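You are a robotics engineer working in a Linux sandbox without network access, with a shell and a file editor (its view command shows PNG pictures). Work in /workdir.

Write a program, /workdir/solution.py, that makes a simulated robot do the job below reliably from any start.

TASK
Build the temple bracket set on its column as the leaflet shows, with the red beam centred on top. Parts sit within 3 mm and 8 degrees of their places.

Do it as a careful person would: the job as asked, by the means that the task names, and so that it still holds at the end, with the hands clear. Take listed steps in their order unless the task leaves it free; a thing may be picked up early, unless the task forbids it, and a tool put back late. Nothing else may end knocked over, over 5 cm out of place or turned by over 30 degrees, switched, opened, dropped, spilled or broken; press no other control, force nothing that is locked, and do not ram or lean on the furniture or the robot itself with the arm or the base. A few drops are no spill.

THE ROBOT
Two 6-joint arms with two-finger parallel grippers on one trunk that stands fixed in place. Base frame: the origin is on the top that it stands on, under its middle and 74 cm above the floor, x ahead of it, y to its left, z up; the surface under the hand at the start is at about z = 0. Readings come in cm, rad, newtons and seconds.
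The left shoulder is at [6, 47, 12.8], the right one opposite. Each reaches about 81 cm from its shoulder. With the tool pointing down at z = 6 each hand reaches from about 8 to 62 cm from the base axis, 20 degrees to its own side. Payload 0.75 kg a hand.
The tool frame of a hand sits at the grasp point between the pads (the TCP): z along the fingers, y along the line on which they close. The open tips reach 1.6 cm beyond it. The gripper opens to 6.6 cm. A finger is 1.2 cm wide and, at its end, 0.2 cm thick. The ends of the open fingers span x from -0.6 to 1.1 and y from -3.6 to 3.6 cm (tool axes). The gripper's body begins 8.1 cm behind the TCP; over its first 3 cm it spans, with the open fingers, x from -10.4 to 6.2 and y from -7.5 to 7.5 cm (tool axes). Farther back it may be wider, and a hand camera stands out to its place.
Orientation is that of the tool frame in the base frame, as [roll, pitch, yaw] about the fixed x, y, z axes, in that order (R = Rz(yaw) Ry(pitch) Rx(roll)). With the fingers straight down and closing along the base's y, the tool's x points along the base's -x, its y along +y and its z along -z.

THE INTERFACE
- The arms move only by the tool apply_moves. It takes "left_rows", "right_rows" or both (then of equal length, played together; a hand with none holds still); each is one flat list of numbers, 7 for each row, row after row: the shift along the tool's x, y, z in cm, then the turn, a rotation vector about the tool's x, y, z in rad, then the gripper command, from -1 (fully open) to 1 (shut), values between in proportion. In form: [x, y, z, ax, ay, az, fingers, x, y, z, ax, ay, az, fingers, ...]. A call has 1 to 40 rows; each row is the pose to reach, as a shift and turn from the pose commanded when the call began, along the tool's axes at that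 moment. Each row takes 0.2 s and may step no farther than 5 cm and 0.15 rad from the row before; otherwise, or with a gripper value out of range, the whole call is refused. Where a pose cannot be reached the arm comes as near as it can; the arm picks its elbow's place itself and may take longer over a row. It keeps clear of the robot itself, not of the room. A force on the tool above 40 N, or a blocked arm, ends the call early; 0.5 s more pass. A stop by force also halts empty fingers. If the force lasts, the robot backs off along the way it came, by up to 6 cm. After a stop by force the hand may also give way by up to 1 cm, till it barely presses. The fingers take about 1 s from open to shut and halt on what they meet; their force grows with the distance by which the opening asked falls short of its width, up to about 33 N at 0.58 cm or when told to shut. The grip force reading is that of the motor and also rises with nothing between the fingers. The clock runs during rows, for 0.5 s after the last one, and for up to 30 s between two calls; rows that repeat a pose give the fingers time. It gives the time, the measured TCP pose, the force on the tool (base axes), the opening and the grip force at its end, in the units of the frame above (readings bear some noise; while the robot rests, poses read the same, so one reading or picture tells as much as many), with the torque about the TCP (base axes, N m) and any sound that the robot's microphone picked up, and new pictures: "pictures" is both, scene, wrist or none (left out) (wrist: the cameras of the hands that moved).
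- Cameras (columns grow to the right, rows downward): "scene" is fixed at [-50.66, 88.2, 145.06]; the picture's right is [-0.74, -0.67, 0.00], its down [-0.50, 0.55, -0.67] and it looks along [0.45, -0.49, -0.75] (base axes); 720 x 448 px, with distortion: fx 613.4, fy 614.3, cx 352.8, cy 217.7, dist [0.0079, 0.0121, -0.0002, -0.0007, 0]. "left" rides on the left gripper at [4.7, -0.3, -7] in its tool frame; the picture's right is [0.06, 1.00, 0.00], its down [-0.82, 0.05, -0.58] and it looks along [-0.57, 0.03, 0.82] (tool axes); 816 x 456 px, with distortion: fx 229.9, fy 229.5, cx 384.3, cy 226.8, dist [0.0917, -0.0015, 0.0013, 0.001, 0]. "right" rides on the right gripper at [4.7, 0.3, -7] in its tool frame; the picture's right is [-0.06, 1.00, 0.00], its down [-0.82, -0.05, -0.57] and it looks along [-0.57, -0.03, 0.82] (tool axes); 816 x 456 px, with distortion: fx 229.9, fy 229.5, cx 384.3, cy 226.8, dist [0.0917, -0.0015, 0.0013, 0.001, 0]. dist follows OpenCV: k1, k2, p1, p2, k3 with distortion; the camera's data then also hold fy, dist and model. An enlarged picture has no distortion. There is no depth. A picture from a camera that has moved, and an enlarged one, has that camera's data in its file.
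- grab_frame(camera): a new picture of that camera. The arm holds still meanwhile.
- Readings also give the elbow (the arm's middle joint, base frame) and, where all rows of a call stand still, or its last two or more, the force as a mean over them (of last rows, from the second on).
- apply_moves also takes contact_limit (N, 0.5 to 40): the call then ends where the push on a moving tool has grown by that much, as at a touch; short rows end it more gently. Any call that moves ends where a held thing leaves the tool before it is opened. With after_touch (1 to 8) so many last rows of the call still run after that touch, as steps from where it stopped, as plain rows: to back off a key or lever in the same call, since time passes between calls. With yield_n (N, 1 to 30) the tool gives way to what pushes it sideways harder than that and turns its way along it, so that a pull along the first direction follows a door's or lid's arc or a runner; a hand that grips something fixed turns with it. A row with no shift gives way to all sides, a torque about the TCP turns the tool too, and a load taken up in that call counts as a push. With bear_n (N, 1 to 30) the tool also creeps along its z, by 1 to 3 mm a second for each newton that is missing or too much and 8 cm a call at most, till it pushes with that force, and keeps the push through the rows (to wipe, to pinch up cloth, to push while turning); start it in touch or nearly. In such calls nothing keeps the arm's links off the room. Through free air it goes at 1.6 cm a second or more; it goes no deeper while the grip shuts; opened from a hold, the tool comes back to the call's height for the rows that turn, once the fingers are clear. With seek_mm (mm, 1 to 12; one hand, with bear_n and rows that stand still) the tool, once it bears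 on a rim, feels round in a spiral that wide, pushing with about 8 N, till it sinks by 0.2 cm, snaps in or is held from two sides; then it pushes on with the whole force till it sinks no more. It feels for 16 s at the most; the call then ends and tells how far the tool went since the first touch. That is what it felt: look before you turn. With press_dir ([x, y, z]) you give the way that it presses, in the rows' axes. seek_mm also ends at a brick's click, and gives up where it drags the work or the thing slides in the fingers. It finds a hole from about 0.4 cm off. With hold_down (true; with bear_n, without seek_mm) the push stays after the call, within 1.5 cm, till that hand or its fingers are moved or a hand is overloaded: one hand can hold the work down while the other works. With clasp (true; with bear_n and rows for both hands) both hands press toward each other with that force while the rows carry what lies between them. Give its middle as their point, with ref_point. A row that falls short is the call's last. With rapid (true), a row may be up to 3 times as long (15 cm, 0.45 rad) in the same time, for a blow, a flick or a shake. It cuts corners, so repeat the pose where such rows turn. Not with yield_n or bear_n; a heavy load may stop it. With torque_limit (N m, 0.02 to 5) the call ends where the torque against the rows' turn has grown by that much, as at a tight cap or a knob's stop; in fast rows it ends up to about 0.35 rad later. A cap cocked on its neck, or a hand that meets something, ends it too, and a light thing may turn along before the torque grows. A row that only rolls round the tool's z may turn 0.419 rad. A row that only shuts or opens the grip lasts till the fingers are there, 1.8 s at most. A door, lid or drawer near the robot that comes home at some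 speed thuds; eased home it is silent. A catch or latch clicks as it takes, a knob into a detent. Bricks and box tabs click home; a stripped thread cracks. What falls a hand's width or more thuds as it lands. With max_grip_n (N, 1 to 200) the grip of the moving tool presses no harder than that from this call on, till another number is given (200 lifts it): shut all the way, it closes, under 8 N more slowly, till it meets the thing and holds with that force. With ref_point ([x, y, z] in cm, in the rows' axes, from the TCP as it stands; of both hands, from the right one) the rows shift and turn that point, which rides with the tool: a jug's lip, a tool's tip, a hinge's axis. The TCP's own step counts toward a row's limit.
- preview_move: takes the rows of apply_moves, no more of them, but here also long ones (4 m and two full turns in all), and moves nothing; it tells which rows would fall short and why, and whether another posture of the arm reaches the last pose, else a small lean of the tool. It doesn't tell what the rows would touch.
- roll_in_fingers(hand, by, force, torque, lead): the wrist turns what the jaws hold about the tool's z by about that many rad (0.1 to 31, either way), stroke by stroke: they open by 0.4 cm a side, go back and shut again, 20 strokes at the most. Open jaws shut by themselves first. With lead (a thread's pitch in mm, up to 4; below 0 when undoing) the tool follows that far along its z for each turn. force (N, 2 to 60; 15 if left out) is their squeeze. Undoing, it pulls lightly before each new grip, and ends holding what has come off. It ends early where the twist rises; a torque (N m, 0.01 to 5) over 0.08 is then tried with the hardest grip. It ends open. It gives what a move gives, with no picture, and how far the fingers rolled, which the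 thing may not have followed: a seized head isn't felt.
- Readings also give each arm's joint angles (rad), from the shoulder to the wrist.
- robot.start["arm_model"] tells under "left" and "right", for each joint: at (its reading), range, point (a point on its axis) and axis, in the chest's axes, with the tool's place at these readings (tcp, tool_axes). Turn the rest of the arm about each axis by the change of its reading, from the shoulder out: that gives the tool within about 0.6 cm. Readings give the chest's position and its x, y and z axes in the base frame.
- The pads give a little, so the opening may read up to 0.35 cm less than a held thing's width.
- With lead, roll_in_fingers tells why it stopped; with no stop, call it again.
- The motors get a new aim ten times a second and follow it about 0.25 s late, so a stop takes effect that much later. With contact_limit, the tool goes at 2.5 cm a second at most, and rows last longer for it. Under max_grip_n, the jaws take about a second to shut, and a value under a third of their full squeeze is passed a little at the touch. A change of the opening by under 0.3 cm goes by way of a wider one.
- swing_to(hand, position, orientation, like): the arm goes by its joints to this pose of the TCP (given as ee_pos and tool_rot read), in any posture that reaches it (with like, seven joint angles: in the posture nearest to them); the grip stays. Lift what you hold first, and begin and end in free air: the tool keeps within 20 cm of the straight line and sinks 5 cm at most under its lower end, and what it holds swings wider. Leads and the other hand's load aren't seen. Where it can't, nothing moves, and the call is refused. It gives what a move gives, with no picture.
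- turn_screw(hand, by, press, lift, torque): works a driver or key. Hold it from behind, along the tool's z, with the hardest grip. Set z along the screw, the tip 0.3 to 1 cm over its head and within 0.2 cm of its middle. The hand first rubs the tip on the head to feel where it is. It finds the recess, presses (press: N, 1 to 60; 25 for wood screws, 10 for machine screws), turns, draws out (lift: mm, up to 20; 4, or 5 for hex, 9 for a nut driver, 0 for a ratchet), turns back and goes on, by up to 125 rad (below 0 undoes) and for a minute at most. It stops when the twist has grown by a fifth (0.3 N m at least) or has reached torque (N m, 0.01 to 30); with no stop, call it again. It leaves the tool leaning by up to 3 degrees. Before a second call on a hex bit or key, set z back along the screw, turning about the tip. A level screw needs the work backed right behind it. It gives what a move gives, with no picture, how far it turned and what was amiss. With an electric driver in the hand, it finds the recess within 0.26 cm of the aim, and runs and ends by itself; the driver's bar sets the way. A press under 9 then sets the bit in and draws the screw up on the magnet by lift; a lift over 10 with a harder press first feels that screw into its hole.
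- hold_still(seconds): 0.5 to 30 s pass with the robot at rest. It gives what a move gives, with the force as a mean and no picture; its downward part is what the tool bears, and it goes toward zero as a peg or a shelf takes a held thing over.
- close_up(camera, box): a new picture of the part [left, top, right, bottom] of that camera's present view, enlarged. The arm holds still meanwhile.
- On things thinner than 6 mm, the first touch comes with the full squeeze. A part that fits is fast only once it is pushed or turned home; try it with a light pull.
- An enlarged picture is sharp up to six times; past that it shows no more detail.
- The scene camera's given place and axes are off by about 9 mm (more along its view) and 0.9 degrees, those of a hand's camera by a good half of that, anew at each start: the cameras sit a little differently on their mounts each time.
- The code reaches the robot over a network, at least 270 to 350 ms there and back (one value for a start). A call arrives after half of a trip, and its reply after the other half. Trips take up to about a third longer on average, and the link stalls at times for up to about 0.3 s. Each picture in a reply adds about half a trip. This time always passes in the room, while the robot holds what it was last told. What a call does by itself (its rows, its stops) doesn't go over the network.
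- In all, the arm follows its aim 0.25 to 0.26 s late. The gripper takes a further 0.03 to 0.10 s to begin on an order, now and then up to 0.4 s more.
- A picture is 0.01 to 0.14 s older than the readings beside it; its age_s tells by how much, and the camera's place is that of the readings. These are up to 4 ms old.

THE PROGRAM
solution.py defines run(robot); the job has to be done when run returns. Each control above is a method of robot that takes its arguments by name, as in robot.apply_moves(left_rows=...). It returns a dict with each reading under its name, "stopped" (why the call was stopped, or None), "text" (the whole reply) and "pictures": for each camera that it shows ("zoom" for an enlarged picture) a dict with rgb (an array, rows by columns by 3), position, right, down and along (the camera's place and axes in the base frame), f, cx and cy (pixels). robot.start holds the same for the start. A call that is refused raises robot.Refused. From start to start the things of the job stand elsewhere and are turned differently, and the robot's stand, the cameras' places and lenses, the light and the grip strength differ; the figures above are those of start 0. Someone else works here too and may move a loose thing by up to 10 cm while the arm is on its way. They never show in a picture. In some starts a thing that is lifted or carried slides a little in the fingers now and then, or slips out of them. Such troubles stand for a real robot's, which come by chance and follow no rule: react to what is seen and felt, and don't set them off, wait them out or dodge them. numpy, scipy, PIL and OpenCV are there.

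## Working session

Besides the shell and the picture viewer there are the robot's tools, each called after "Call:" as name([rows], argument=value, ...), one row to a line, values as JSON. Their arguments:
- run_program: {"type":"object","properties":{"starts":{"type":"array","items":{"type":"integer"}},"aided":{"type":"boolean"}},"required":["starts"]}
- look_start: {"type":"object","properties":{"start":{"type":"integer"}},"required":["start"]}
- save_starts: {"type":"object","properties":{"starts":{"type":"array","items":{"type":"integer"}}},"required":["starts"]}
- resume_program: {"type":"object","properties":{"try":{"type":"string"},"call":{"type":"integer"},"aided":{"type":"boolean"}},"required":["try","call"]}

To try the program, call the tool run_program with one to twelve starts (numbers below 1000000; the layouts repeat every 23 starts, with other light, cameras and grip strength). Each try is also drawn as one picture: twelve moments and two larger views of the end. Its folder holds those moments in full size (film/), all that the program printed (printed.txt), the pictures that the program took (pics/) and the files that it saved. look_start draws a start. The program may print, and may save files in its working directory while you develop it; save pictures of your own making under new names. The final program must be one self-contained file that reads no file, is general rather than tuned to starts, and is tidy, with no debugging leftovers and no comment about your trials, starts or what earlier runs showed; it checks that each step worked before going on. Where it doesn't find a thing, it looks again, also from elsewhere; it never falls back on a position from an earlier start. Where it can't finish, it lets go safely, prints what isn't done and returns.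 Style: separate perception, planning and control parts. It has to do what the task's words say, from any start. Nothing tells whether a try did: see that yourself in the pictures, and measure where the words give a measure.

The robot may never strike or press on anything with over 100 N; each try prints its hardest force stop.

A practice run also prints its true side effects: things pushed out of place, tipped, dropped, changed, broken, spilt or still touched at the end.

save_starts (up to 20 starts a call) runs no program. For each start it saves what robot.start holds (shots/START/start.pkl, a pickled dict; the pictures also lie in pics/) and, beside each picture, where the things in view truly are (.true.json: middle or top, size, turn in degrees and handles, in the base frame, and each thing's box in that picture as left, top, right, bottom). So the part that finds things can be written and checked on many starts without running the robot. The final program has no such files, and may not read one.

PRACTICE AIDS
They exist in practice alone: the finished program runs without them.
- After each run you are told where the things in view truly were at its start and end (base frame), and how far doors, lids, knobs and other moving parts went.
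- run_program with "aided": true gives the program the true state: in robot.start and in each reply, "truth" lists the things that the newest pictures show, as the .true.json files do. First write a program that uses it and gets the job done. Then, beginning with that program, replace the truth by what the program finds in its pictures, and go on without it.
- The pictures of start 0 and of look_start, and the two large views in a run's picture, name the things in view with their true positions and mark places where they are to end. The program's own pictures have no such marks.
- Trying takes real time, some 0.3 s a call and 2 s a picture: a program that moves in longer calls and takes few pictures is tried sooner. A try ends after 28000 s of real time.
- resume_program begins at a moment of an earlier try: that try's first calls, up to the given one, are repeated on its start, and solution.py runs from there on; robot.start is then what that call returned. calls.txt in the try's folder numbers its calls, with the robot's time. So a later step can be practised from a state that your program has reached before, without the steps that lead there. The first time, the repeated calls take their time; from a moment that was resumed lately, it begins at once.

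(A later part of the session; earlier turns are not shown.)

```bash
cd /workdir && cat src/j_build.py
```

```text
# ======================================================================
# Control: the job
# ======================================================================

REST = {"left": pose((34, 44, 26), DOWN), "right": pose((32, -42, 27), DOWN)}
LOOKOUTS = [np.array([x, y, 2.5]) for y in (24, 4, -16, -36, -58) for x in (20, 42)]

STRADDLING = np.array([0.04, 0.04, 0.06, 0.02, 0.02, 0.015])  # how closely the pads are steered
MOST_ACTIONS, MOST_SETBACKS = 36, 10  # for one step


def within_reach(arm, tool):
    """The pose, drawn in toward the shoulder if the arm cannot stretch so far."""
    inward = (SHOULDER[arm.side] - tool[:3, 3]) * (1, 1, 0)
    for _ in range(60):
        tool = shifted(tool, 0.3 * inward / length(inward) * (stretch(arm.side, arm.reading_for(tool)) > 59.7))
    return tool


class Joining:
    """Guides a held part into its seat by sight.

    Wood grips wood so well that a part moved sideways under load drags the others over.
    So a part that stands on something is lifted, lined up anew and lowered again.
    """

    # Offsets from its course at which the part is tried in turn.
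    probes = [(0, 0)] * 3 + [(0.15, 0), (-0.15, 0), (0, 0.12), (0, -0.12), (0.3, 0), (-0.3, 0)]

    def __init__(self, bench, arm, step, choice):
        self.bench, self.arm, self.step, self.choice = bench, arm, step, choice
        self.part = arm.held
        self.span = np.clip(self.part.shape.high[0], 2.5, 6)
        self.tolerance = np.r_[0.02, 0.02, 0.06, np.array([0.06, 0.06, 0.025]) / self.span]
        self.truing = False
        self.free_error = None  # the hand's error before the part has touched anything

    def seat(self):
        built = self.bench.built
        frame = built[0].pose @ self.step.place if self.truing else seat_of(self.step, built)
        return alike_poses(self.step.kind, frame)[self.choice]

    def offset(self):
        return offset_from(self.part.pose, self.seat())

    def height(self):
        return self.offset()[2]

    def course(self, height):
        """The part's pose over its seat on the way in."""
        return pose(height * UP)

    def above(self, height, probe=(0, 0)):
        return self.seat() @ shifted(self.course(height), (*probe, 0)) @ inverse(self.part.local)

    def miss(self, level, probe):
        """How far off its course the part would get to a level if the shoulder lowered it now."""
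        offset = offset_from(self.arm.heaved(self.part.pose, level - self.height()), self.seat())
        return np.abs(offset[:2] - self.course(level)[:2, 3] - probe) + (0, self.span * abs(offset[5]) / 3)

    def observe(self):
        if not self.bench.sight_structure(self.arm, self.part, *grip_plays(self.part), self.free_error):
            raise Setback(f"the {self.part.kind.name} and its seat do not show clearly")

    def nudge(self, target, tries=1):
        self.arm.nudge(target, self.part.local[:3, 3], self.tolerance, tries)
        self.observe()

    def line_up(self, level, probe):
        for allowed in np.arange(0.05, 0.13, 0.012):
            self.nudge(self.arm.heaved(self.above(level, probe), 0.35), 4)
            if self.miss(level, probe).max() < allowed and self.height() > level + 0.1:
                break

    def heave_to(self, height):
        way = np.sign(height - self.height())
        for _ in range(3):
            if way * (height - self.height()) > 0.07:
                self.arm.heave(height - self.height())
        self.observe()

    def dips_past(self, level):
        """Lowers the part past a level. If it stands on something there, it is lifted off again."""
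        untouched = self.bench.side_view
        self.heave_to(level - 0.42)
        on_peg = self.part.kind is SMALL_BLOCK and self.bench.tipped_since(untouched, self.part)
        if self.height() < level - 0.2 and not on_peg:
            return True
        self.heave_to(level + 0.4)
        return False

    def get_past(self, level):
        for probe in self.probes:
            self.line_up(level, probe)
            if self.dips_past(level):
                return
        raise Setback(f"the {self.part.kind.name} does not go in")

    def engage(self):
        self.get_past(self.step.entry)

    def lower(self):
        """Goes down until the part is home or stands on something."""
        before = np.inf
        while 0.28 < self.height() < before - 0.15:
            before = self.height()
            self.nudge(self.above(max(before - 0.55, 0.1)))
        return self.height() < 0.45

    def true_up(self):
        """Brings a seated long part into line with the column; the parts below follow within their play."""
        self.truing = True
        for allowed in np.arange(0.08, 0.15, 0.012):
            along, aside, _, _, _, turn = np.abs(self.offset())
            if max(1.3 * along, aside + 0.7 * self.part.shape.high[0] * turn) > allowed or self.height() > 0.35:
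                self.nudge(self.above(0.15))

    def approach(self):
        arm, height = self.arm, self.step.entry + 1.1
        self.observe()
        for _ in range(3):
            if stretch(arm.side, arm.reading_for(self.above(self.step.entry))) > 59.9:
                raise Setback(f"the {arm.side} arm cannot reach the seat with this grip")
            arm.slide_to(self.above(height))
            self.observe()
            if unlikeness(arm.tool.pose, self.above(height)) < 0.9:
                break
        self.free_error = arm.error

    def join(self):
        self.approach()
        self.engage()
        for _ in range(4):
            if self.lower():
                return self.true_up() if self.part.kind.material != WOOD else None
            self.get_past(self.height() + 0.05)
        raise Setback(f"the {self.part.kind.name} does not go home")


class Lapping(Joining):
    """Joins a black arm to a reddish one. Their notches fit too closely to meet by sight alone.

    So the black arm first enters the notch below with its full section, which lines the two up.
    Tilted a little, it then slides along until the lower cheek of its own notch catches.
    """

    def __init__(self, *arguments):
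        super().__init__(*arguments)
        self.toward_hand = hand_end(self.arm.grasp())
        self.notch = np.zeros(2)  # where the reddish arm's notch lies while nothing drags at it

    def course(self, height):
        drift = self.notch * (ramp(height, 0.4, 0.9), ramp(height, 1.8, 2.3))
        return shifted(lap_course(self.toward_hand, height), (*drift, 0))

    def miss(self, level, probe):
        return super().miss(level, probe) * (0.5 if level > 2 else 1, 1)

    def observe(self):
        super().observe()
        reddish = self.bench.built[-1].pose
        along, _, depth = carry(inverse(self.part.pose) @ reddish, ARM_HEIGHT / 2 * UP)
        if self.height() > 1.4:
            self.notch = np.clip(offset_from(reddish, self.seat())[:2], (-0.12, -0.5), (0.12, 0.5))
        elif depth > 0.3:  # the notches have met, which tells where the part lies in the fingers
            self.part.local = self.part.expected = self.part.local @ pose((along - np.clip(along, -0.08, 0.08), 0, 0))

    def hover(self, height):
        self.nudge(self.above(height + 0.3), 2)
        for allowed in (0.05, 0.06, 0.08):
            for _ in range(6):
                if abs(height - self.height()) > 0.04:
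                    self.arm.heave(0.8 * (height - self.height()))
            self.observe()
            if abs(height - self.height()) < allowed:
                break

    def slide_to_cheek(self):
        shift = self.notch[0] - 0.15 * self.toward_hand - self.offset()[0]
        self.arm.nudge(shifted(self.arm.tool.pose, shift * self.seat()[:3, 0]), self.part.local[:3, 3],
                       np.array([0.04, 0.04, 0.02, 0.03, 0.03, 0.015]), 3)

    def engage(self):
        for higher in (0, 0, 0.1, -0.1, 0.05, -0.05, 0.18, -0.18):
            self.get_past(ARM_HEIGHT - 0.1)
            self.hover(ARM_HEIGHT / 2 + higher)
            self.slide_to_cheek()
            if self.dips_past(ARM_HEIGHT / 2 - 0.1):
                return
            self.heave_to(ARM_HEIGHT + 0.2)
        raise Setback(f"the {self.part.kind.name} does not go in")


class Builder:
    def __init__(self, robot):
        self.troubles = (Setback, robot.Refused)
        self.arms = [Arm(robot, side) for side in SIDES]
        self.bench = Bench(robot, self.arms)
        self.unsettled = None  # a part left on the structure that is not known to be in its place
        self.sought_in_vain = []  # the kinds that the last search did not find
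        self.move = None  # by which the held part was taken

    # ---- getting about

    def obstacles(self, arm):
        other = next(other for other in self.arms if other is not arm)
        return self.bench.fixed() + self.bench.loose + other.bodies() + [*filter(None, (other.held, self.unsettled))]

    def park(self, *arms):
        for arm in arms:
            if unlikeness(arm.tool.pose, REST[arm.side]) > 4:
                arm.travel_to(REST[arm.side], self.obstacles(arm))

    def go(self, arm, target):
        self.park(*(other for other in self.arms if other is not arm and not other.held))
        arm.expect_error_at(target)
        arm.travel_to(within_reach(arm, target), self.obstacles(arm))

    def withdraw(self, arm, rise):
        raised, back = way_out(arm.tool.pose, rise)
        arm.slide_to(within_reach(arm, raised))
        if not arm.held:
            arm.width = FULL_OPENING
        arm.slide_to(within_reach(arm, back), 3)

    def holder(self):
        return next((arm for arm in self.arms if arm.held), None)

    # ---- finding things

    def begin(self):
        """Finds the cameras, the room and the parts."""
        bench = self.bench
        for arm in self.arms:
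            self.park(arm)
            if not bench.calibrate(arm):
                raise Setback(f"the {arm.side} camera does not show the fingers clearly")
        bench.loose.clear()
        bench.measure_room()
        bench.survey()
        for part in distinct(bench.glimpsed, 0.65):
            bench.adopt(part)
        for part in sorted(bench.loose, key=lambda part: KINDS.index(part.kind)):
            if (arm := self.look_at(part.middle)) and bench.scan(arm, part.middle, 20, 7):
                bench.recentre(arm)
                break
        bench.measure_room()
        self.search(COLUMN)
        bench.measure_room()
        bench.built = [part for part in bench.loose if part.kind is COLUMN]
        bench.loose.remove(*bench.built)

    def look_at(self, point):
        """Turns a hand's camera on a point, if one can get there, and gives its arm."""
        cost, arm, tool = viewpoint(self.arms, point, self.bench.fixed() + self.bench.loose, self.bench.built)
        if cost < HOPELESS and self.attempt(self.go, arm, tool):
            return arm
        return None

    def search(self, wanted):
        """Looks for missing parts with the hands' cameras: where something was glimpsed,
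        then on top of the structure, then all over the bench."""
        bench, visited, lookouts = self.bench, [], list(LOOKOUTS)
        while bench.missing() and lookouts:
            suspects = [part for part in bench.suspects() if all(apart(part, other) > 3 for other in visited)]
            if suspects and len(visited) < 6 + len(LOOKOUTS) - len(lookouts):
                visited.append(suspects[0])
                self.look_into(suspects[0])
            elif arm := self.look_at(point := lookouts.pop(0)):
                bench.scan(arm, point, 22)
        self.sought_in_vain = bench.missing()
        if not any(part.kind is wanted for part in bench.loose):
            raise Setback(f"the {wanted.name} is not to be seen")

    def look_into(self, suspect):
        bench, point = self.bench, suspect.middle + UP
        if arm := self.look_at(point):
            bench.scan(arm, point, 18)
            if bench.built and suspect.kind in bench.missing() and bench.vacant(suspect):
                bench.rummage(arm, suspect.kind, point)

    def look_around(self, step):
        bench = self.bench
        self.park(*self.arms)
        if bench.missing() == self.sought_in_vain:  # one part may have been taken for another
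            bench.loose.clear()
        bench.survey()
        on_top = bench.built[0].pose @ pose((step.place[2, 3] + step.entry + 0.5) * UP)
        bench.glimpsed[Part(step.kind, on_top)] = 0.25
        self.search(step.kind)

    # ---- handling parts

    def planner(self, step):
        return Planner(self.arms, self.bench.fixed(), self.bench.loose, step, seat_of(step, self.bench.built))

    def take(self, move):
        arm, part, giver = move.arm, move.part, self.holder()
        if move.cost >= HOPELESS:
            self.bench.forget(part)
            raise Setback(f"the {part.kind.name} cannot be taken")
        planned = part.pose
        arm.width = FULL_OPENING
        self.go(arm, way_out(planned @ move.tool, 2.6)[1])
        if part.parent or part.askew:
            self.require_sight(arm, part)
        else:
            self.bench.scan(arm, planned[:3, 3], 18, sought=part)
        if not part.parent and (part not in self.bench.loose or unlikeness(part.pose, planned) > 2):
            raise Setback(f"the {part.kind.name} is not where it was")
        self.straddle(move)
        self.close_on(move)
        if giver:
            giver.held = None
            giver.set_fingers(FULL_OPENING)
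        self.withdraw(giver or arm, 2.6)

    def require_sight(self, arm, part):
        if not self.bench.sight(arm, part):
            self.unsettled = None
            if part.askew:
                self.bench.forget(part)
            raise Setback(f"the {part.kind.name} does not show under the hand")

    def straddle(self, move):
        """Brings the open fingers around the part, by sight. If one lands on it, they rise again."""
        arm, part = move.arm, move.part
        arm.set_fingers(move.grasp.opening)
        for _ in range(3):
            arm.slide_to(way_out(part.pose @ move.tool, 2.8)[0], 2.5)
            self.require_sight(arm, part)
            for rise in (2.4, 0.1):
                arm.nudge(way_out(part.pose @ move.tool, rise)[0], PAD, STRADDLING, 2)
            self.require_sight(arm, part)
            if np.abs(carry(part.pose @ move.tool, PAD) - carry(arm.tool.pose, PAD)).max() < 0.5:
                return arm.nudge(part.pose @ move.tool, PAD, STRADDLING, 2)
        raise Setback(f"the hand does not get around the {part.kind.name}")

    def close_on(self, move):
        arm, part = move.arm, move.part
        seen = inverse(arm.tool.pose) @ part.pose
        arm.set_fingers(0)
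        if abs(arm.opening - move.grasp.width + 0.05) > 0.35:
            arm.set_fingers(move.grasp.opening)
            raise Setback(f"the fingers did not close squarely on the {part.kind.name}")
        slip = difference(seen @ move.tool @ pose(PAD), pose(PAD)) * (1, 0, 1, 0, 1, 0)
        self.bench.forget(part)
        part.attach(arm.tool)
        part.expected = part.local = moved(pose(PAD), slip) @ pose(-PAD) @ inverse(move.grasp.tool)
        arm.held, part.askew, self.unsettled, self.move = part, False, None, move

    def require_held(self, arm):
        if not self.bench.sight_held(arm):
            raise Setback(f"the {arm.held.kind.name} does not show in the hand")

    def let_go(self, arm):
        part, arm.held = arm.held, None
        part.attach(None)
        arm.set_fingers(arm.opening + 0.9)
        return part

    def set_down(self, arm, spot):
        part = arm.held
        if spot is None:
            raise Setback(f"there is no place to set the {part.kind.name} down")
        costs = place_costs(arm, part.kind, spot, [arm.grasp()], self.bench.fixed() + self.bench.loose, 2)
        spot = alike_poses(part.kind, spot)[costs.argmin()]
        self.go(arm, shifted(spot, 5.5 * UP) @ inverse(part.local))
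        self.bench.sight_held(arm)
        arm.slide_to(shifted(spot, 1.2 * UP) @ inverse(part.local), 2)
        arm.slide_to(shifted(spot, -0.4 * UP) @ inverse(part.local), 0.6)
        self.let_go(arm)
        part.local = spot if fallen(spot) else upright(*part.pose[:2, 3], 0, yaw_of(part.pose))
        self.bench.loose.append(part)
        self.withdraw(arm, 2.6)
        if tilt_of(spot) > 0.05:
            self.bench.scan(arm, part.middle, 12, sought=part)

    def hand_over(self, giver, step):
        """Rights a long part by passing it to the other hand."""
        frame, move = self.planner(step).handover(giver)
        if move.cost < HOPELESS:
            self.go(giver, frame @ inverse(giver.held.local))
            self.require_held(giver)
        self.take(move)

    # ---- building

    def insert(self, arm, step):
        bench = self.bench
        choice = building_costs(arm, step, seat_of(step, bench.built), [arm.grasp()], bench.fixed(), 1).argmin()
        joining = (Lapping if step.kind.material == BLACK else Joining)(bench, arm, step, choice)
        self.go(arm, joining.above(step.entry + 3.2))
        joining.join()
        offset = joining.offset()
        part = self.unsettled = self.let_go(arm)
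        part.local = joining.seat() @ upright(*offset[:2], 0, offset[5])
        part.attach(bench.built[step.base])
        self.withdraw(arm, 2)
        self.inspect(arm, step)

    def inspect(self, arm, step):
        """Checks that the part just left on the structure sits in its place."""
        part, bench = self.unsettled, self.bench
        if not bench.sight_structure(arm, part, 2 * play_of(part.kind), UNKNOWN_SEAT):
            self.unsettled = None
            raise Setback(f"the {part.kind.name} does not show on the structure")
        seat = seat_of(step, bench.built)
        offset = offset_from(nearest_alike(part.kind, part.pose, seat), seat)
        if (np.abs(offset) > (0.2, 0.2, 0.25, 0.08, 0.08, 0.12)).any():
            raise Setback(f"the {part.kind.name} does not sit right")
        part.expected = part.local = inverse(part.parent.pose) @ seat @ upright(*offset[:2], 0, offset[5])
        bench.built.append(part)
        self.unsettled = None

    def advance(self, step, setbacks):
        """Does the next thing that the step needs."""
        bench, arm = self.bench, self.holder()
        if step.kind is COLUMN:
            self.begin()
        elif arm:
            self.move.uses += 1
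            if self.move.uses == 1 and self.move.spot is not None:
                self.set_down(arm, self.move.spot)
            elif self.move.uses <= 2 and self.move.spot is None and self.move.grasp.builds:
                self.insert(arm, step)
            elif self.move.uses <= 3 and arm.holds_sideways():
                self.hand_over(arm, step)
            else:
                self.set_down(arm, self.planner(step).spot_for_held(arm))
        else:
            parts = [self.unsettled] if self.unsettled else [part for part in bench.loose if part.kind is step.kind]
            if self.unsettled or (parts and bench.missing() in ([], self.sought_in_vain)):
                self.take(self.planner(step).plan(parts, 1.5 * max(setbacks - 1, 0)))
            else:
                self.look_around(step)

    def get_clear(self):
        """After a setback: notes a part that has slipped out, and backs the hands off whatever they are near."""
        for arm in sorted(self.arms, key=lambda arm: arm.held is not None):
            if arm.held:
                arm.set_fingers(0)
                if arm.opening < min(0.6 * self.move.grasp.width, 2):
                    arm.held = None
            if clearance(carry(arm.tool.pose, arm.outline_points()), self.obstacles(arm)).min() < 1.5:
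                self.withdraw(arm, 3)
            if not arm.held:
                arm.width = FULL_OPENING

    def attempt(self, action, *arguments):
        try:
            action(*arguments)
        except self.troubles as trouble:
            print(f"Setback: {trouble}")
            return False
        return True

    def build(self):
        for number, step in enumerate(STEPS):
            setbacks = 0
            for _ in range(MOST_ACTIONS):
                if len(self.bench.built) == number and setbacks < MOST_SETBACKS:
                    if not self.attempt(self.advance, step, setbacks):
                        setbacks += 1
                        self.attempt(self.get_clear)
            if len(self.bench.built) == number:
                print("Not done: " + ", ".join(later.kind.name for later in STEPS[number:]))
                if arm := self.holder():
                    self.attempt(self.set_down, arm, self.planner(step).spot_for_held(arm))
                break
        for arm in self.arms:
            self.attempt(self.park, arm)


def run(robot):
    Builder(robot).build()
```

```bash
cd /workdir && cat src/h_arm.py; cat devlayer.py; cat lg.py
```

```text
# ======================================================================
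# Control: one arm
# ======================================================================


class Setback(Exception):
    """Something did not go as planned; the job goes on from what is seen then."""


def camera_pose(data):
    axes = np.array([data["right"], data["down"], data["along"]]).T
    return pose(data["position"], Rotation.from_matrix(axes).as_matrix())


def enlarged(robot, name, camera, box):
    reply = robot.close_up(camera=name, box=[float(edge) for edge in box])
    return Picture(reply["pictures"]["zoom"], camera)


class Arm:
    """Moves one hand. It works in true poses, which pictures keep apart from the read ones.

    Friction holds each joint until its command leads by a certain angle, so commands are given
    that lead, and joints that are to stay are commanded to the middle of that dead band.
    """

    def __init__(self, robot, side):
        self.robot, self.side = robot, side
        self.command = self.reading = self.pose_in(robot.start)
        self.tool = Body(HAND_SHAPE, self.reading)
        lens = robot.start["pictures"][side]
        self.camera = Body(None, inverse(self.reading) @ camera_pose(lens), self.tool)
        self.full_view = Picture(lens, self.camera)
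        self.fingers = [Body(shape, parent=self.tool) for shape in FINGERS.values()]
        self.width = FULL_OPENING
        self.slack = np.zeros(6)  # how far each joint's dead band lies off its model
        self.travelled = 100.0  # since the hand's pose was last seen
        self.errors_seen = []
        self.held = None
        self.take_in(robot.start)

    def pose_in(self, reply):
        """The hand's pose from the joint angles, which are read with less noise than the pose itself."""
        return tool_at(self.side, np.delete(reply[f"{self.side}_joint angles"], 2) * JOINT_SIGNS[self.side])

    def take_in(self, reply):
        error, before = self.error, self.reading
        self.reading = self.pose_in(reply)
        self.tool.local = moved(self.reading, error)
        self.travelled += length(difference(self.reading, before) * (1, 1, 1, 15, 15, 15))
        self.opening = reply[f"{self.side}_opening"]
        for side, finger in zip(FINGERS, self.fingers):
            finger.local = pose((0, side * self.opening / 2, 0))

    @property
    def error(self):
        return difference(self.tool.local, self.reading)

    @property
    def joints(self):
        return joints_for(self.side, self.reading)

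    @property
    def doubt(self):
        """The likely error of the hand's pose."""
        return np.repeat([min(0.05 + 0.025 * self.travelled, 0.6), min(0.004 + 0.0015 * self.travelled, 0.03)], 3)

    def confirm(self):
        """Notes that a picture has just shown where the hand is."""
        self.travelled, self.tool.expected = 0.0, None
        self.errors_seen.append((self.reading, self.error))

    def errors_at(self, targets):
        """The errors last seen in poses like these."""
        def traits(frames):
            return (np.array(frames)[:, :3] * (3, 0, 7.5, 1)).reshape(-1, 12)

        poses, errors = zip(*self.errors_seen or [(self.reading, self.error)])
        unlike = length(traits(targets)[:, None] - traits(poses))
        weights = np.exp((unlike.min(1, keepdims=True) - unlike) / 4) * np.linspace(0.1, 1, len(poses))
        return weights @ np.array(errors) / weights.sum(1, keepdims=True)

    def expect_error_at(self, target):
        self.tool.local = moved(self.reading, self.errors_at([target])[0])

    def reading_for(self, target):
        return moved(target, -self.error)

    def bodies(self):
        return [self.tool, *self.fingers, *link_bodies(self.side, self.joints)]

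    def outline_points(self):
        points = [finger_points(max(self.opening, self.width)), HAND_POINTS]
        if self.held:
            points.append(carry(self.held.local, grid(zip(self.held.shape.low, self.held.shape.high), 3.3)))
        return np.concatenate(points)

    def grasp(self):
        return Grasp(inverse(self.held.local), self.opening, 0, True)

    def holds_sideways(self):
        return abs(self.held.local[1, 2]) > 0.7

    def look(self, top=0.0, bottom=0.66):
        """A picture of a band of the hand camera's view."""
        width, height = self.full_view.size
        half = (bottom - top) * width / 2
        middle = np.clip(self.full_view.centre[0], half, width - half)
        return enlarged(self.robot, self.side, self.camera,
                        [middle - half, top * height, middle + half, bottom * height])

    def lead(self, joints, way):
        """How far the command must lead each joint to move it that way, or to leave it (way 0)."""
        reach = UPPER_ARM * np.sin(joints[1] + BEND) + FOREARM * np.sin(joints[1] + joints[2])
        band = np.array([2.7, max(0.42 * reach, 9), 7, 4.3, 4.7, 3]) / 1000
        return self.slack + band * (way - np.array([0, 1.15, 0.9, 0, 0, 0]))

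    def rows(self, commands):
        grip = 1 - 2 * self.width / FULL_OPENING
        return {f"{self.side}_rows": [float(value) for command in commands
                                      for value in (*offset_from(command, self.command), grip)]}

    def refuses(self, target, opening):
        """Whether the robot would keep the hand, opened so far, from a pose as being too near to its base."""
        reading = moved(target, -self.errors_at([target])[0])
        reading = shifted(reading, 0.03 * (SHOULDER[self.side] - target[:3, 3]) * (1, 1, 0))
        if clearance(carry(reading, np.r_[finger_points(opening), HAND_POINTS]), BERTHS).min() > 1:
            return False
        if self.width != opening:
            self.set_fingers(opening)
        path = densify(np.array([self.joints, joints_for(self.side, reading)]), 0.3)
        return "fall short" in self.robot.preview_move(**self.rows(links(self.side, path)[2]))["text"]

    def conclude(self, reply, command):
        self.command = command
        self.take_in(reply)
        if reply["stopped"]:
            self.command = self.reading
            raise Setback(f"the {self.side} arm was stopped: {reply['stopped']}")

    def send(self, commands):
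        for first in range(0, len(commands), 40):
            batch = commands[first:first + 40]
            reply = self.robot.apply_moves(**self.rows(batch))
            self.conclude(reply, batch[-1])
            if "out of reach" in reply["text"]:  # the commanded pose is then unknown
                self.swing(self.joints + self.lead(self.joints, 0))

    def swing(self, joints):
        aim = tool_at(self.side, joints)
        self.conclude(self.robot.swing_to(hand=self.side, position=aim[:3, 3].tolist(),
                                          orientation=Rotation.from_matrix(aim[:3, :3]).as_euler("xyz").tolist(),
                                          like=np.insert(joints * JOINT_SIGNS[self.side], 2, 0).tolist()), aim)

    def turn_joints(self, turn):
        """A move of a few millimetres. Going by the joints lands far more exactly than rows do."""
        before, way = self.joints, np.sign(turn)
        aim = before + turn + self.lead(before, way)
        try:
            self.swing(aim)
        except self.robot.Refused:
            return self.send(list(links(self.side, densify(np.array([joints_for(self.side, self.command), aim]), 0.03))[2]))
        shortfall = before + turn - self.joints
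        followed = ((self.joints - before) * way > 0.002) | (shortfall * way >= 0)
        self.slack += np.clip(0.2 * shortfall * followed, -0.001, 0.001)

    def follow(self, path, pace):
        """Goes along rows of joint angles at the given number of cm a row."""
        aims = [joints_for(self.side, self.command)]
        for start, end in zip(path, path[1:]):
            way = np.clip((end - start) / 0.002, -1, 1)
            aims += [start + self.lead(start, way), end + self.lead(end, way)]
        commands = [self.command]
        for leg in (aims[:2], aims[1:]):
            poses = links(self.side, densify(np.array(leg), 0.006))[2]
            for here, following in zip(poses, poses[1:]):
                step = difference(following, commands[-1])
                if length(step[:3]) > pace or length(step[3:]) > 0.14:
                    commands.append(here)
            commands.append(poses[-1])
        self.send(commands[1:])

    def slide_to(self, target, pace=1.5):
        """Moves the hand straight to a pose."""
        step = difference(self.reading_for(target), self.reading)
        shares = np.linspace(0, 1, int(length(step[:3]) / 3) + 2)
        path = [joints_for(self.side, moved(self.reading, share * step), 60.3) for share in shares]
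        if np.abs(np.diff(path, axis=0)).max() > 1.5:
            raise Setback(f"the {self.side} wrist is at its limit")
        self.follow(path, pace)

    def travel_to(self, target, obstacles):
        self.expect_error_at(target)
        path = find_path(self, joints_for(self.side, self.reading_for(target)), obstacles + BERTHS)
        if path is None:
            raise Setback(f"no free way for the {self.side} arm")
        self.follow(path, 4.5)
        if length(target[:3, 3] - self.tool.pose[:3, 3]) > 2.5:
            raise Setback(f"the {self.side} arm fell short")

    def fine_turn(self, target, point, tolerance):
        """The turn of the joints toward a target, judged at a point in the tool's frame. Each joint
        that moves lands a little at random, so only those move that do more good than harm."""
        poses = links(self.side, self.joints + 1e-4 * np.eye(7, 6, -1))[2] @ pose(point)
        slopes = np.array([difference(other, poses[0]) for other in poses[1:]]).T / 1e-4
        scatter = np.c_[np.linalg.pinv(slopes) * np.repeat([0.025, 0.001], 3), 0.0006 * np.eye(6)]
        wanted = difference(target @ pose(point), self.tool.pose @ pose(point)) / tolerance
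        options = []
        for chosen in itertools.product((0, 1), repeat=6):
            effect = slopes * chosen / tolerance[:, None]
            turn = np.linalg.solve(effect.T @ effect + 300 * np.eye(6), effect.T @ wanted)
            options.append((((effect @ turn - wanted) ** 2).sum() + 300 * turn @ turn + ((effect @ scatter) ** 2).sum(), turn))
        return min(options, key=lambda option: option[0])[1]

    def nudge(self, target, point, tolerance, tries=1):
        """Closes in on a target. Joints swing in arcs, so a longer way is gone in pieces."""
        for _ in range(tries + 12):
            turn = self.fine_turn(target, point, tolerance)
            if not tries or not turn.any():
                break
            pieces = np.ceil(np.abs(turn).max() / 0.07)
            self.turn_joints(turn / pieces)
            tries -= pieces == 1

    def shoulder_turn(self, rise):
        return -rise / ((self.tool.pose[:3, 3] - SHOULDER[self.side]) @ rot_z(self.joints[0])[:, 0])

    def heave(self, rise):
        """Lifts or lowers the hand by the shoulder alone, so that it cannot stray sideways."""
        self.turn_joints(self.shoulder_turn(rise) * np.eye(6)[1])

    def heaved(self, frame, rise):
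        """Where a frame that rides on the hand gets to by a heave."""
        turn = rot(rot_z(self.joints[0])[:, 1] * self.shoulder_turn(rise))
        return pose(SHOULDER[self.side], turn) @ shifted(frame, -SHOULDER[self.side])

    def set_fingers(self, width):
        self.width = min(width, FULL_OPENING)
        self.send([self.command])




# ---------------- dev layer (never in the final program) ----------------
import pickle, time, traceback, io, os
_L=open('log.txt','w');_S={'t':0,'n':0,'fits':[],'calls':0,'pics':[],'B':None}
def _log(*a): _L.write('%6.1f c%d '%(_S['t'],_S['calls'])+' '.join(map(str,a))+'\n');_L.flush()
def _v(v): return '['+' '.join('%.2f'%x for x in v[:3])+'|'+' '.join('%.1f'%np.degrees(x) for x in v[3:])+']'
def _nm(b): return ''.join(w[0] for w in b.kind.name.split()) if hasattr(b,'kind') else 'x'
_SH={id(o):(n,) for n,o in list(globals().items()) if isinstance(o,(Shape,Kind)) or (isinstance(o,type) and o.__module__==Body.__module__)}
_SH.update({id(k.shape):('KINDS',i) for i,k in enumerate(KINDS)});_SH.update({id(v):('FINGERS',k) for k,v in FINGERS.items()})
class _P(pickle.Pickler):
    def persistent_id(s,o):
        if id(o) in _SH: return _SH[id(o)]
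        if isinstance(o,np.ndarray) and o.size>100000: return ('rgb',)
        if isinstance(o,_Robot): return ('robot',)
def _dump(o):
    b=io.BytesIO();_P(b).dump(o);return b.getvalue()
class _Robot:
    def __init__(s,r): s.r=r;s.start=r.start;s.Refused=r.Refused
    def __getattr__(s,n):
        def f(**k):
            try: r=getattr(s.r,n)(**k)
            except s.Refused as e: _log('REFUSED',n,e);raise
            if 'out of reach' in r['text'] and n!='preview_move': _log('ANCHOR')
            _S['calls']+=1;_S['t']=r.get('t',_S['t'])
            if r.get('stopped') or 'ound' in r['text']: _log('REPLY',r.get('stopped'),[l for l in r['text'].split('\n') if 'ound' in l])
            if r.get('truth'): _S['truth']=r['truth']
            return r
        return f
def _wrap(owner,name,after=None,before=None):
    f=owner[name] if isinstance(owner,dict) else getattr(owner,name)
    def g(*a,**k):
        if before: before(*a,**k)
        r=f(*a,**k)
        if after: after(r,*a,**k)
        return r
    owner.__setitem__(name,g) if isinstance(owner,dict) else setattr(owner,name,g)
def _pic(r,robot,name,*a): r.number=_S['n'];r.name=name;_S['n']+=1
_wrap(globals(),'enlarged',_pic)
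def _bf0(*a,**k): _S['pre']=_dump((a,k));_S['t0']=time.process_time()
def _bf1(r,*a,**k):
    _log(' fit%d'%len(_S['fits']),'p',*[p.number for p in a[0]],' '.join('%s %d:%.2f'%(_nm(b),m.samples,m.border) for b,m in r.items() if m.samples or b is a[1][-1]),'%.1fs'%(time.process_time()-_S['t0']))
    _S['fits'].append((_S['pre'],_dump((a,k))))
_wrap(globals(),'best_fit',_bf1,_bf0)
def _fp(r,*a,**k):
    _log(' find%d'%len(_S['pics']),'p',a[0].number,'; '.join('%s %.2f (%.1f %.1f %.0f t%.0f)'%(_nm(p),s,*p.pose[:2,3],np.degrees(yaw_of(p.pose)),np.degrees(tilt_of(p.pose))) for p in distinct(r,.55) for s in [r[p]]));_S['pics'].append(_dump((a,k,r)))
_wrap(globals(),'find_parts',_fp)
def _ss(r,s,arm,part,*a,**k):
    st=STEPS[min(len(s.built),len(STEPS)-1)];seat=seat_of(st,s.built)
    o=min((offset_from(part.pose,f) for f in alike_poses(part.kind,seat)),key=lambda o:abs(o[5]))
    _log('   off',_v(o),'err',_v(arm.error),*(('slip',_v(difference(part.local,part.expected))) if arm.held else ()))
_wrap(Bench,'sight_structure',_ss)
_wrap(Bench,'sight',lambda r,s,arm,part,*a:_log('   sight',r,'tool',_v(offset_from(arm.tool.pose,part.pose@_S['move'].tool)),'err',_v(arm.error)))
_wrap(Bench,'measure_room',lambda r,s:_log('room',[b.pose[:2,3].round(1).tolist() for b in s.room[:3]],len(s.room)))
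def _tk(s,m):
    _S['move']=m;g=m.grasp.tool
    _log('TAKE',m.arm.side,_nm(m.part),m.part.pose[:3,3].round(1),'tilt %.0f'%np.degrees(tilt_of(m.part.pose)),'cost %.1f lean %.0f roll %.0f at'%(m.cost,np.degrees(np.arcsin(g[2,0])),np.degrees(length(difference(m.tool,g)[3:]))),carry(g,PAD).round(1),'spot',None if m.spot is None else m.spot[:2,3])
_wrap(Builder,'take',lambda r,s,m:_log('  opening',m.arm.opening),_tk)
_wrap(Builder,'insert',None,lambda s,arm,step,*a:_log('INSERT',STEPS.index(step),arm.side))
_wrap(Builder,'set_down',None,lambda s,arm,*a:_log('SETDOWN',arm.side))
_wrap(Builder,'inspect',lambda r,s,arm,step:_log('INSPECT',STEPS.index(step),True,_v(offset_from(s.bench.built[-1].pose,s.bench.built[0].pose@step.place))))
_wrap(Joining,'line_up',None,lambda s,l,p:_log('LINEUP %.2f'%l,p))
_wrap(Builder,'hand_over',None,lambda s,arm,*a:_log('HANDOVER',arm.side))
_wrap(Joining,'dips_past',lambda r,s,l:_log('DIP %.2f'%l,r))
_wrap(Lapping,'slide_to_cheek',lambda r,s:_log('SLID',_v(s.offset())))
_wrap(Builder,'advance',None,lambda s,*a:_S.setdefault('states',{}).__setitem__(_S['calls'],_dump(s)))
_wrap(Arm,'turn_joints',lambda r,s,t:_S.setdefault('moves',[]).append(dict(c=_S['calls'],side=s.side,before=_S['jb'],after=s.joints,cmd=joints_for(s.side,s.command),turn=t,way=np.sign(t),slack=s.slack.copy(),held=_nm(s.held))),lambda s,t:_S.__setitem__('jb',s.joints))
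_wrap(Bench,'sight_structure',None,lambda s,*a:_S.setdefault('sights',[]).append((_S['calls'],_S['n'],_dump((s,a)))))
_wrap(Arm,'confirm',lambda r,s:_S.setdefault('seen',[]).append(dict(c=_S['calls'],side=s.side,joints=s.joints,err=s.error,held=bool(s.held))))
_wrap(Setback,'__init__',None,lambda s,*a:_log('SETBACK',*a))
_run=run
def run(robot):
    try: _run(_Robot(robot))
    except Exception: _log(traceback.format_exc());print(traceback.format_exc()[-900:])
    finally:
        _log('END cpu %.0f'%time.process_time());pickle.dump({k:_S.get(k) for k in('fits','pics','states','moves','seen','sights')},open('dev.pkl','wb'))
def _fa(r,*a):
    _log('ASKEW%d'%len(_S['pics']),'p',a[0][0].number,_nm(Part(a[1],np.eye(4))),'; '.join('%.2f %s t%.0f'%(s,p.middle.round(1),np.degrees(tilt_of(p.pose))) for p,s in r.items()));_S['pics'].append(_dump((a,{},r)))
_wrap(globals(),'find_askew',_fa)
_wrap(Builder,'look_at',None,lambda s,p:_log('LOOK',p.round(1),[_nm(Part(k,np.eye(4))) for k in s.bench.missing()]))
"""lg.py run from_regex n [flags: m=matches s=slip e=err t=take details]"""
import sys,re,glob
d=glob.glob('/workdir/runs/'+sys.argv[1])[0];F=sys.argv[4] if len(sys.argv)>4 else '';n=int(sys.argv[3]);on=0;fit=''
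for l in open(d+'/log.txt'):
    on=on or re.search(sys.argv[2],l)
    if not on: continue
    w=l.split()
    if len(w)>2 and re.match(r'fit\d',w[2]): fit='#'+w[2][3:]+(' '+' '.join(w[5:-1]) if 'm' in F else '');continue
    l=' '.join(w[1:])
    if 't' not in F and re.search(r'sight|find\d|opening',l): continue
    if ' off ' in l or ' sight ' in l:
        l=l.split(' ',1)[1].replace('off ','')+' '+fit
        if 'e' not in F: l=re.sub(r'err \[.*?\] ','',l)
        if 's' not in F: l=re.sub(r'slip \[.*?\] ','',l)
    print(re.sub(r'(?<![\d])0\.','.',l)[:230]);n-=1
    if n<=0: break
```

```bash
cd /workdir && python3 lg.py 038_start75 'INSERT 3' 60 se; echo; python3 lg.py 038_start147 'INSERT 3' 42 se
```

```text
c134 INSERT 3 right
[-.05 -.03 6.33|-.7 -7.5 1.1] err [.07 .21 .12|1.1 2.3 -1.3] slip [.01 .01 .02|-.1 -.2 .5] #85
[-.59 -.09 3.46|-.3 -6.3 .1] err [.08 .22 .08|1.0 2.3 -1.2] slip [.00 .00 .02|.1 -.3 .5] #88
c140 LINEUP 2.50 (0, 0)
[-.45 -.18 2.99|-1.1 -6.8 -.0] err [.15 .25 .12|1.3 2.3 -1.1] slip [.00 .01 .02|-.0 -.4 .5] #91
[-.43 .02 2.79|-.3 -6.9 .1] err [.12 .25 .14|1.3 2.3 -1.1] slip [.01 .00 .01|.0 -.3 .5] #94
[-.49 -.04 2.84|-.7 -6.6 -.1] err [.14 .23 .16|1.2 2.2 -1.2] slip [.02 .00 .00|.0 -.3 .4] #97
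[-.48 -.02 1.95|.5 -6.7 .1] err [.18 .27 .15|1.1 2.2 -1.2] slip [.02 .00 .00|.0 -.3 .4] #100
c160 DIP 2.50 True
[-.36 .03 1.68|-.2 -7.0 .3] err [.15 .26 .19|1.2 2.2 -1.2] slip [.02 .00 -.00|.0 -.3 .4] #103
[-.35 .01 1.34|.2 -7.1 .3] err [.14 .26 .17|1.2 2.2 -1.2] slip [.04 .00 -.02|-.1 -.2 .4] #106
c174 SLID [.07 -.05 1.37|-.1 -7.2 .5]
[.05 -.11 1.17|.0 -10.6 .1] err [.18 .27 .22|1.4 2.1 -1.1] slip [.07 .04 -.08|-.3 2.6 .3] #109
[-.00 -.12 1.47|-.6 -9.6 -.5] err [.10 .25 .15|1.1 2.1 -1.3] slip [.03 .05 -.05|-.4 2.1 .3] #112
c183 DIP 1.20 False
[-.06 -.14 2.75|-2.3 -9.8 -.2] err [.13 .25 .17|1.3 2.1 -1.0] slip [.05 .04 -.06|-.3 2.3 .4] #115
c188 LINEUP 2.50 (0, 0)
[-.39 .02 2.79|-.3 -7.1 .3] err [.06 .24 .12|1.2 2.2 -1.0] slip [.06 .04 -.07|-.3 2.5 .4] #118
[-.40 -.03 2.85|-.2 -7.2 -.3] err [.07 .23 .14|1.2 2.3 -1.1] slip [.07 .04 -.08|-.3 2.7 .3] #121
[-.41 -.01 1.94|1.0 -7.2 -.4] err [.08 .24 .08|1.1 2.3 -1.1] slip [.06 .04 -.07|-.3 2.7 .3] #124
c201 DIP 2.50 True
[-.29 .04 1.57|.0 -6.6 .2] err [.09 .26 .14|1.1 2.1 -1.1] slip [-.00 .05 -.02|-.4 1.8 .3] #127
[-.27 .01 1.37|.3 -7.4 .6] err [.12 .26 .16|1.2 2.0 -1.2] slip [.06 .05 -.07|-.4 2.5 .3] #130
[-.26 .00 1.31|.5 -7.7 .7] err [.11 .26 .17|1.2 2.1 -1.2] slip [.08 .04 -.08|-.4 2.7 .3] #133
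c217 SLID [.30 .00 1.32|.5 -7.6 .7]
[.20 -.07 1.12|.2 -8.7 .6] err [.14 .24 .14|1.2 2.1 -1.3] slip [.11 .06 -.12|-.8 3.7 .2] #136
[.21 -.07 1.60|-.2 -9.4 .4] err [.12 .20 .15|1.2 2.2 -1.2] slip [.14 .05 -.15|-.6 4.3 .2] #139
c225 DIP 1.20 False
[.28 .02 3.09|-1.3 -11.5 .9] err [.11 .21 .17|1.3 2.1 -1.1] slip [.01 .00 -.01|-.0 -.0 -.0] #144
c229 LINEUP 2.50 (0, 0)
[-.34 -.01 2.71|-.5 -7.1 .2] err [.09 .26 .05|1.1 2.2 -1.0] slip [.01 .01 -.01|-.2 .1 -.1] #147
[-.38 -.03 2.07|.3 -7.0 .1] err [.09 .25 .13|1.2 2.2 -1.1] slip [.01 .01 -.01|-.2 .0 -.1] #150
c238 DIP 2.50 True
[-.36 .06 1.52|.4 -7.1 .7] err [.09 .26 .11|1.3 2.1 -1.1] slip [.02 .01 -.02|-.2 .1 -.1] #153
[-.35 .04 1.35|.7 -7.0 .7] err [.10 .21 .11|1.2 2.1 -1.3] slip [.01 .01 -.01|-.2 .0 -.1] #156
c251 SLID [.12 .02 1.36|.3 -7.0 1.1]
[.08 .01 .76|1.1 -7.0 .8] err [.12 .21 .11|1.2 2.1 -1.4] slip [.02 .01 -.02|-.2 .0 -.1] #159
c256 DIP 1.20 True
[.05 .02 .14|-.0 -.3 -.2] err [.09 .23 -.02|.9 2.2 -1.4] slip [.01 .00 -.01|-.1 .2 -.1] #162
[.01 -.04 .19|-.3 -.1 -.3] err [.10 .20 .02|.8 2.2 -1.3] slip [.01 .00 -.01|-.0 .1 .1] #165
[.07 .01 .05|.5 -.4 -.3] err [.08 .16 .18|.6 1.8 -1.3] #168
c268 INSPECT 3 True [.06 .04 -.01|.0 -.0 -.1]
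c270 TAKE right sb [30.1 -7.3 -. ] tilt 0 cost 4.5 lean -20 roll 0 at [. . 1.6] spot None
c285 INSERT 4 right
[-.17 .07 3.33|-1.1 .1 .6] err [.19 -.12 -.19|-.2 1.1 -1.9] slip [-.03 -.00 .04|-.7 .9 -.1] #174
[.22 .13 1.57|.2 -.4 .5] err [.21 -.12 -.22|-.2 1.2 -1.9] slip [-.04 .00 .04|-.8 .9 -.1] #177
c291 LINEUP .60 (0, 0)
[.03 .08 .90|-1.0 -.7 -.1] err [.19 -.12 -.26|-.3 1.4 -2.0] slip [-.03 -.00 .04|-.7 1.0 -.2] #182
[.12 .04 .98|-.2 -.3 -.1] err [.19 -.10 -.21|-.2 1.4 -1.9] slip [-.02 -.00 .04|-.6 1.0 -.2] #187
[.03 -.01 1.12|.3 -.4 .1] err [.19 -.09 -.15|-.2 1.4 -1.9] slip [-.03 .00 .04|-.7 1.0 -.2] #190
[-.03 -.03 .21|1.1 .4 .6] err [.22 -.09 -.15|-.2 1.2 -1.9] slip [-.03 .00 .03|-.8 .9 -.2] #193
c313 DIP .60 True
[-.01 -.00 -.02|-.1 -.1 .0] err [.29 -.16 -.11|-.1 1.3 -1.6] #196
c318 INSPECT 4 True [.01 -.03 .04|-.0 .0 -.6]
c320 TAKE right sb [36. -.4 -. ] tilt 0 cost 7.1 lean -10 roll 0 at [. . 1.6] spot None
c335 INSERT 5 right
[-.32 .20 3.85|-.5 .2 -.0] err [.03 -.12 -.09|.9 1.5 -1.6] slip [.00 .00 -.10|-.1 .2 -.1] #202
[.06 .03 1.70|.1 .0 .1] err [.06 -.12 -.13|.7 1.6 -1.6] slip [.01 .00 -.13|-.2 .1 .0] #205
c341 LINEUP .60 (0, 0)
[.08 -.01 1.09|.9 .1 -.1] err [.04 -.09 -.08|.8 1.7 -1.6] slip [.01 .01 -.13|-.3 .1 .0] #208

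c118 INSERT 3 left
[-.16 .50 6.67|-1.9 -9.9 .7] err [.74 .37 .38|-2.8 3.9 3.3] slip [.09 -.01 -.19|-.3 1.3 -.5] #75
[-.42 -.11 3.48|.1 -6.6 .1] err [.68 .32 .38|-3.1 3.7 3.5] slip [.09 -.01 -.20|-.2 1.2 -.5] #78
c124 LINEUP 2.50 (0, 0)
[-.47 -.02 2.84|.8 -6.9 .2] err [.69 .41 .20|-2.7 3.8 3.6] slip [.10 -.01 -.21|-.2 1.3 -.5] #81
[-.28 -.09 2.97|.3 -7.1 -.1] err [.69 .31 .37|-3.1 3.8 3.4] slip [.10 -.02 -.21|-.1 1.3 -.4] #84
[-.47 -.03 2.78|.2 -6.5 .3] err [.74 .32 .38|-3.2 3.6 3.6] slip [.09 -.01 -.20|-.1 1.2 -.4] #87
[-.45 -.03 1.95|-.3 -5.9 .3] err [.73 .29 .36|-3.1 3.6 3.6] slip [.09 -.02 -.20|.0 1.2 -.3] #90
c145 DIP 2.50 True
[-.33 .01 1.60|.3 -6.6 -.0] err [.75 .33 .39|-3.2 3.7 3.6] slip [.09 -.02 -.20|-.0 1.1 -.3] #93
[-.35 .08 1.03|.2 -5.1 .3] err [.74 .37 .39|-2.9 3.7 3.7] slip [-.05 -.06 -.05|.2 -.0 -.6] #96
[-.32 .04 1.35|.2 -5.5 .3] err [.76 .33 .39|-3.1 3.7 3.7] slip [-.04 -.06 -.07|.1 .1 -.6] #99
c167 SLID [.21 .05 1.34|2.9 -5.0 .0]
[.36 .00 1.36|2.7 -6.6 -.5] err [.73 .32 .31|-3.2 3.7 3.5] slip [.09 -.01 -.19|-.0 1.2 -.3] #102
[.26 -.04 1.59|2.4 -6.5 -.7] err [.74 .33 .26|-3.2 3.8 3.6] slip [.09 -.00 -.20|-.2 1.2 -.3] #105
c177 DIP 1.20 False
[.24 -.03 2.89|3.2 -7.3 -.8] err [.78 .39 .34|-3.0 3.9 3.5] slip [.10 -.00 -.21|-.2 1.4 -.3] #108
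c180 LINEUP 2.50 (0, 0)
[-.31 -.10 2.92|.3 -7.1 -.0] err [.72 .33 .37|-3.1 3.9 3.6] slip [.09 -.01 -.20|-.2 1.3 -.3] #111
[-.38 .02 2.88|.8 -6.9 -.1] err [.74 .34 .42|-3.2 3.7 3.5] slip [.09 -.01 -.20|-.0 1.2 -.2] #114
[-.37 -.05 2.90|.2 -7.0 .2] err [.75 .34 .39|-3.2 3.8 3.6] slip [.08 -.00 -.19|-.3 1.2 -.3] #117
[-.37 -.07 2.04|-.1 -6.4 .3] err [.75 .33 .40|-3.1 3.8 3.6] slip [.09 -.01 -.20|-.1 1.2 -.2] #120
c196 DIP 2.50 True
[-.27 .01 1.60|.0 -6.4 .1] err [.75 .33 .43|-3.2 3.7 3.7] slip [.09 -.01 -.20|-.1 1.2 -.2] #123
[-.30 .08 1.10|.0 -4.9 .6] err [.75 .32 .39|-3.1 3.7 3.7] slip [-.04 -.06 -.07|.2 .0 -.6] #126
[-.21 .00 1.49|-.2 -6.4 .1] err [.74 .34 .43|-3.2 3.7 3.6] slip [.09 -.01 -.20|-.2 1.2 -.3] #129
[-.27 .08 1.15|.0 -5.1 .5] err [.78 .32 .43|-3.1 3.6 3.7] slip [-.04 -.05 -.06|.1 .0 -.5] #132
c214 SLID [.17 .14 1.17|2.1 -4.9 .5]
[.08 .04 .73|1.6 -5.6 .1] err [.75 .39 .27|-3.0 3.7 3.6] slip [.07 -.00 -.18|-.2 1.2 -.2] #135
c217 DIP 1.20 True
[.02 -.04 .22|-.3 -1.1 -.1] err [.67 .35 .27|-2.9 3.8 3.5] slip [.02 .00 -.02|-.1 .2 -.0] #138
[.04 -.05 .01|-1.0 .1 .1] err [.52 .47 .32|-2.7 3.9 2.8] #141
c227 INSPECT 3 True [.00 .06 -.00|.0 .0 .1]
c227 TAKE right sb [ 37.3 -11.1 -. ] tilt 0 cost 2.6 lean -30 roll 0 at [. . 1.6] spot None
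c243 INSERT 4 right
[.10 .50 3.73|-.6 -.4 .6] err [.66 -.26 .04|.4 1.2 2.0] slip [.02 -.01 .04|.2 .3 .3] #147
[-.09 .18 1.64|.1 .0 .2] err [.70 -.38 .09|.6 1.3 2.3] slip [.03 -.01 .04|.4 .5 .2] #150
c249 LINEUP .60 (0, 0)
[-.07 .06 .82|.6 .5 .5] err [.72 -.38 .04|.6 1.4 2.5] slip [.04 -.01 .03|.2 .6 .2] #153
[-.07 .06 1.14|.3 .1 -.0] err [.66 -.39 .12|.6 1.5 2.3] slip [.03 -.01 .04|.3 .5 .2] #156
[.07 -.10 .98|.4 .3 .1] err [.66 -.40 .14|.5 1.5 2.3] slip [.04 -.00 .02|.2 .5 .2] #159
[.01 -.03 1.03|.6 .4 -.2] err [.69 -.38 .15|.6 1.4 2.3] slip [.03 -.00 .03|.1 .5 .2] #162
```

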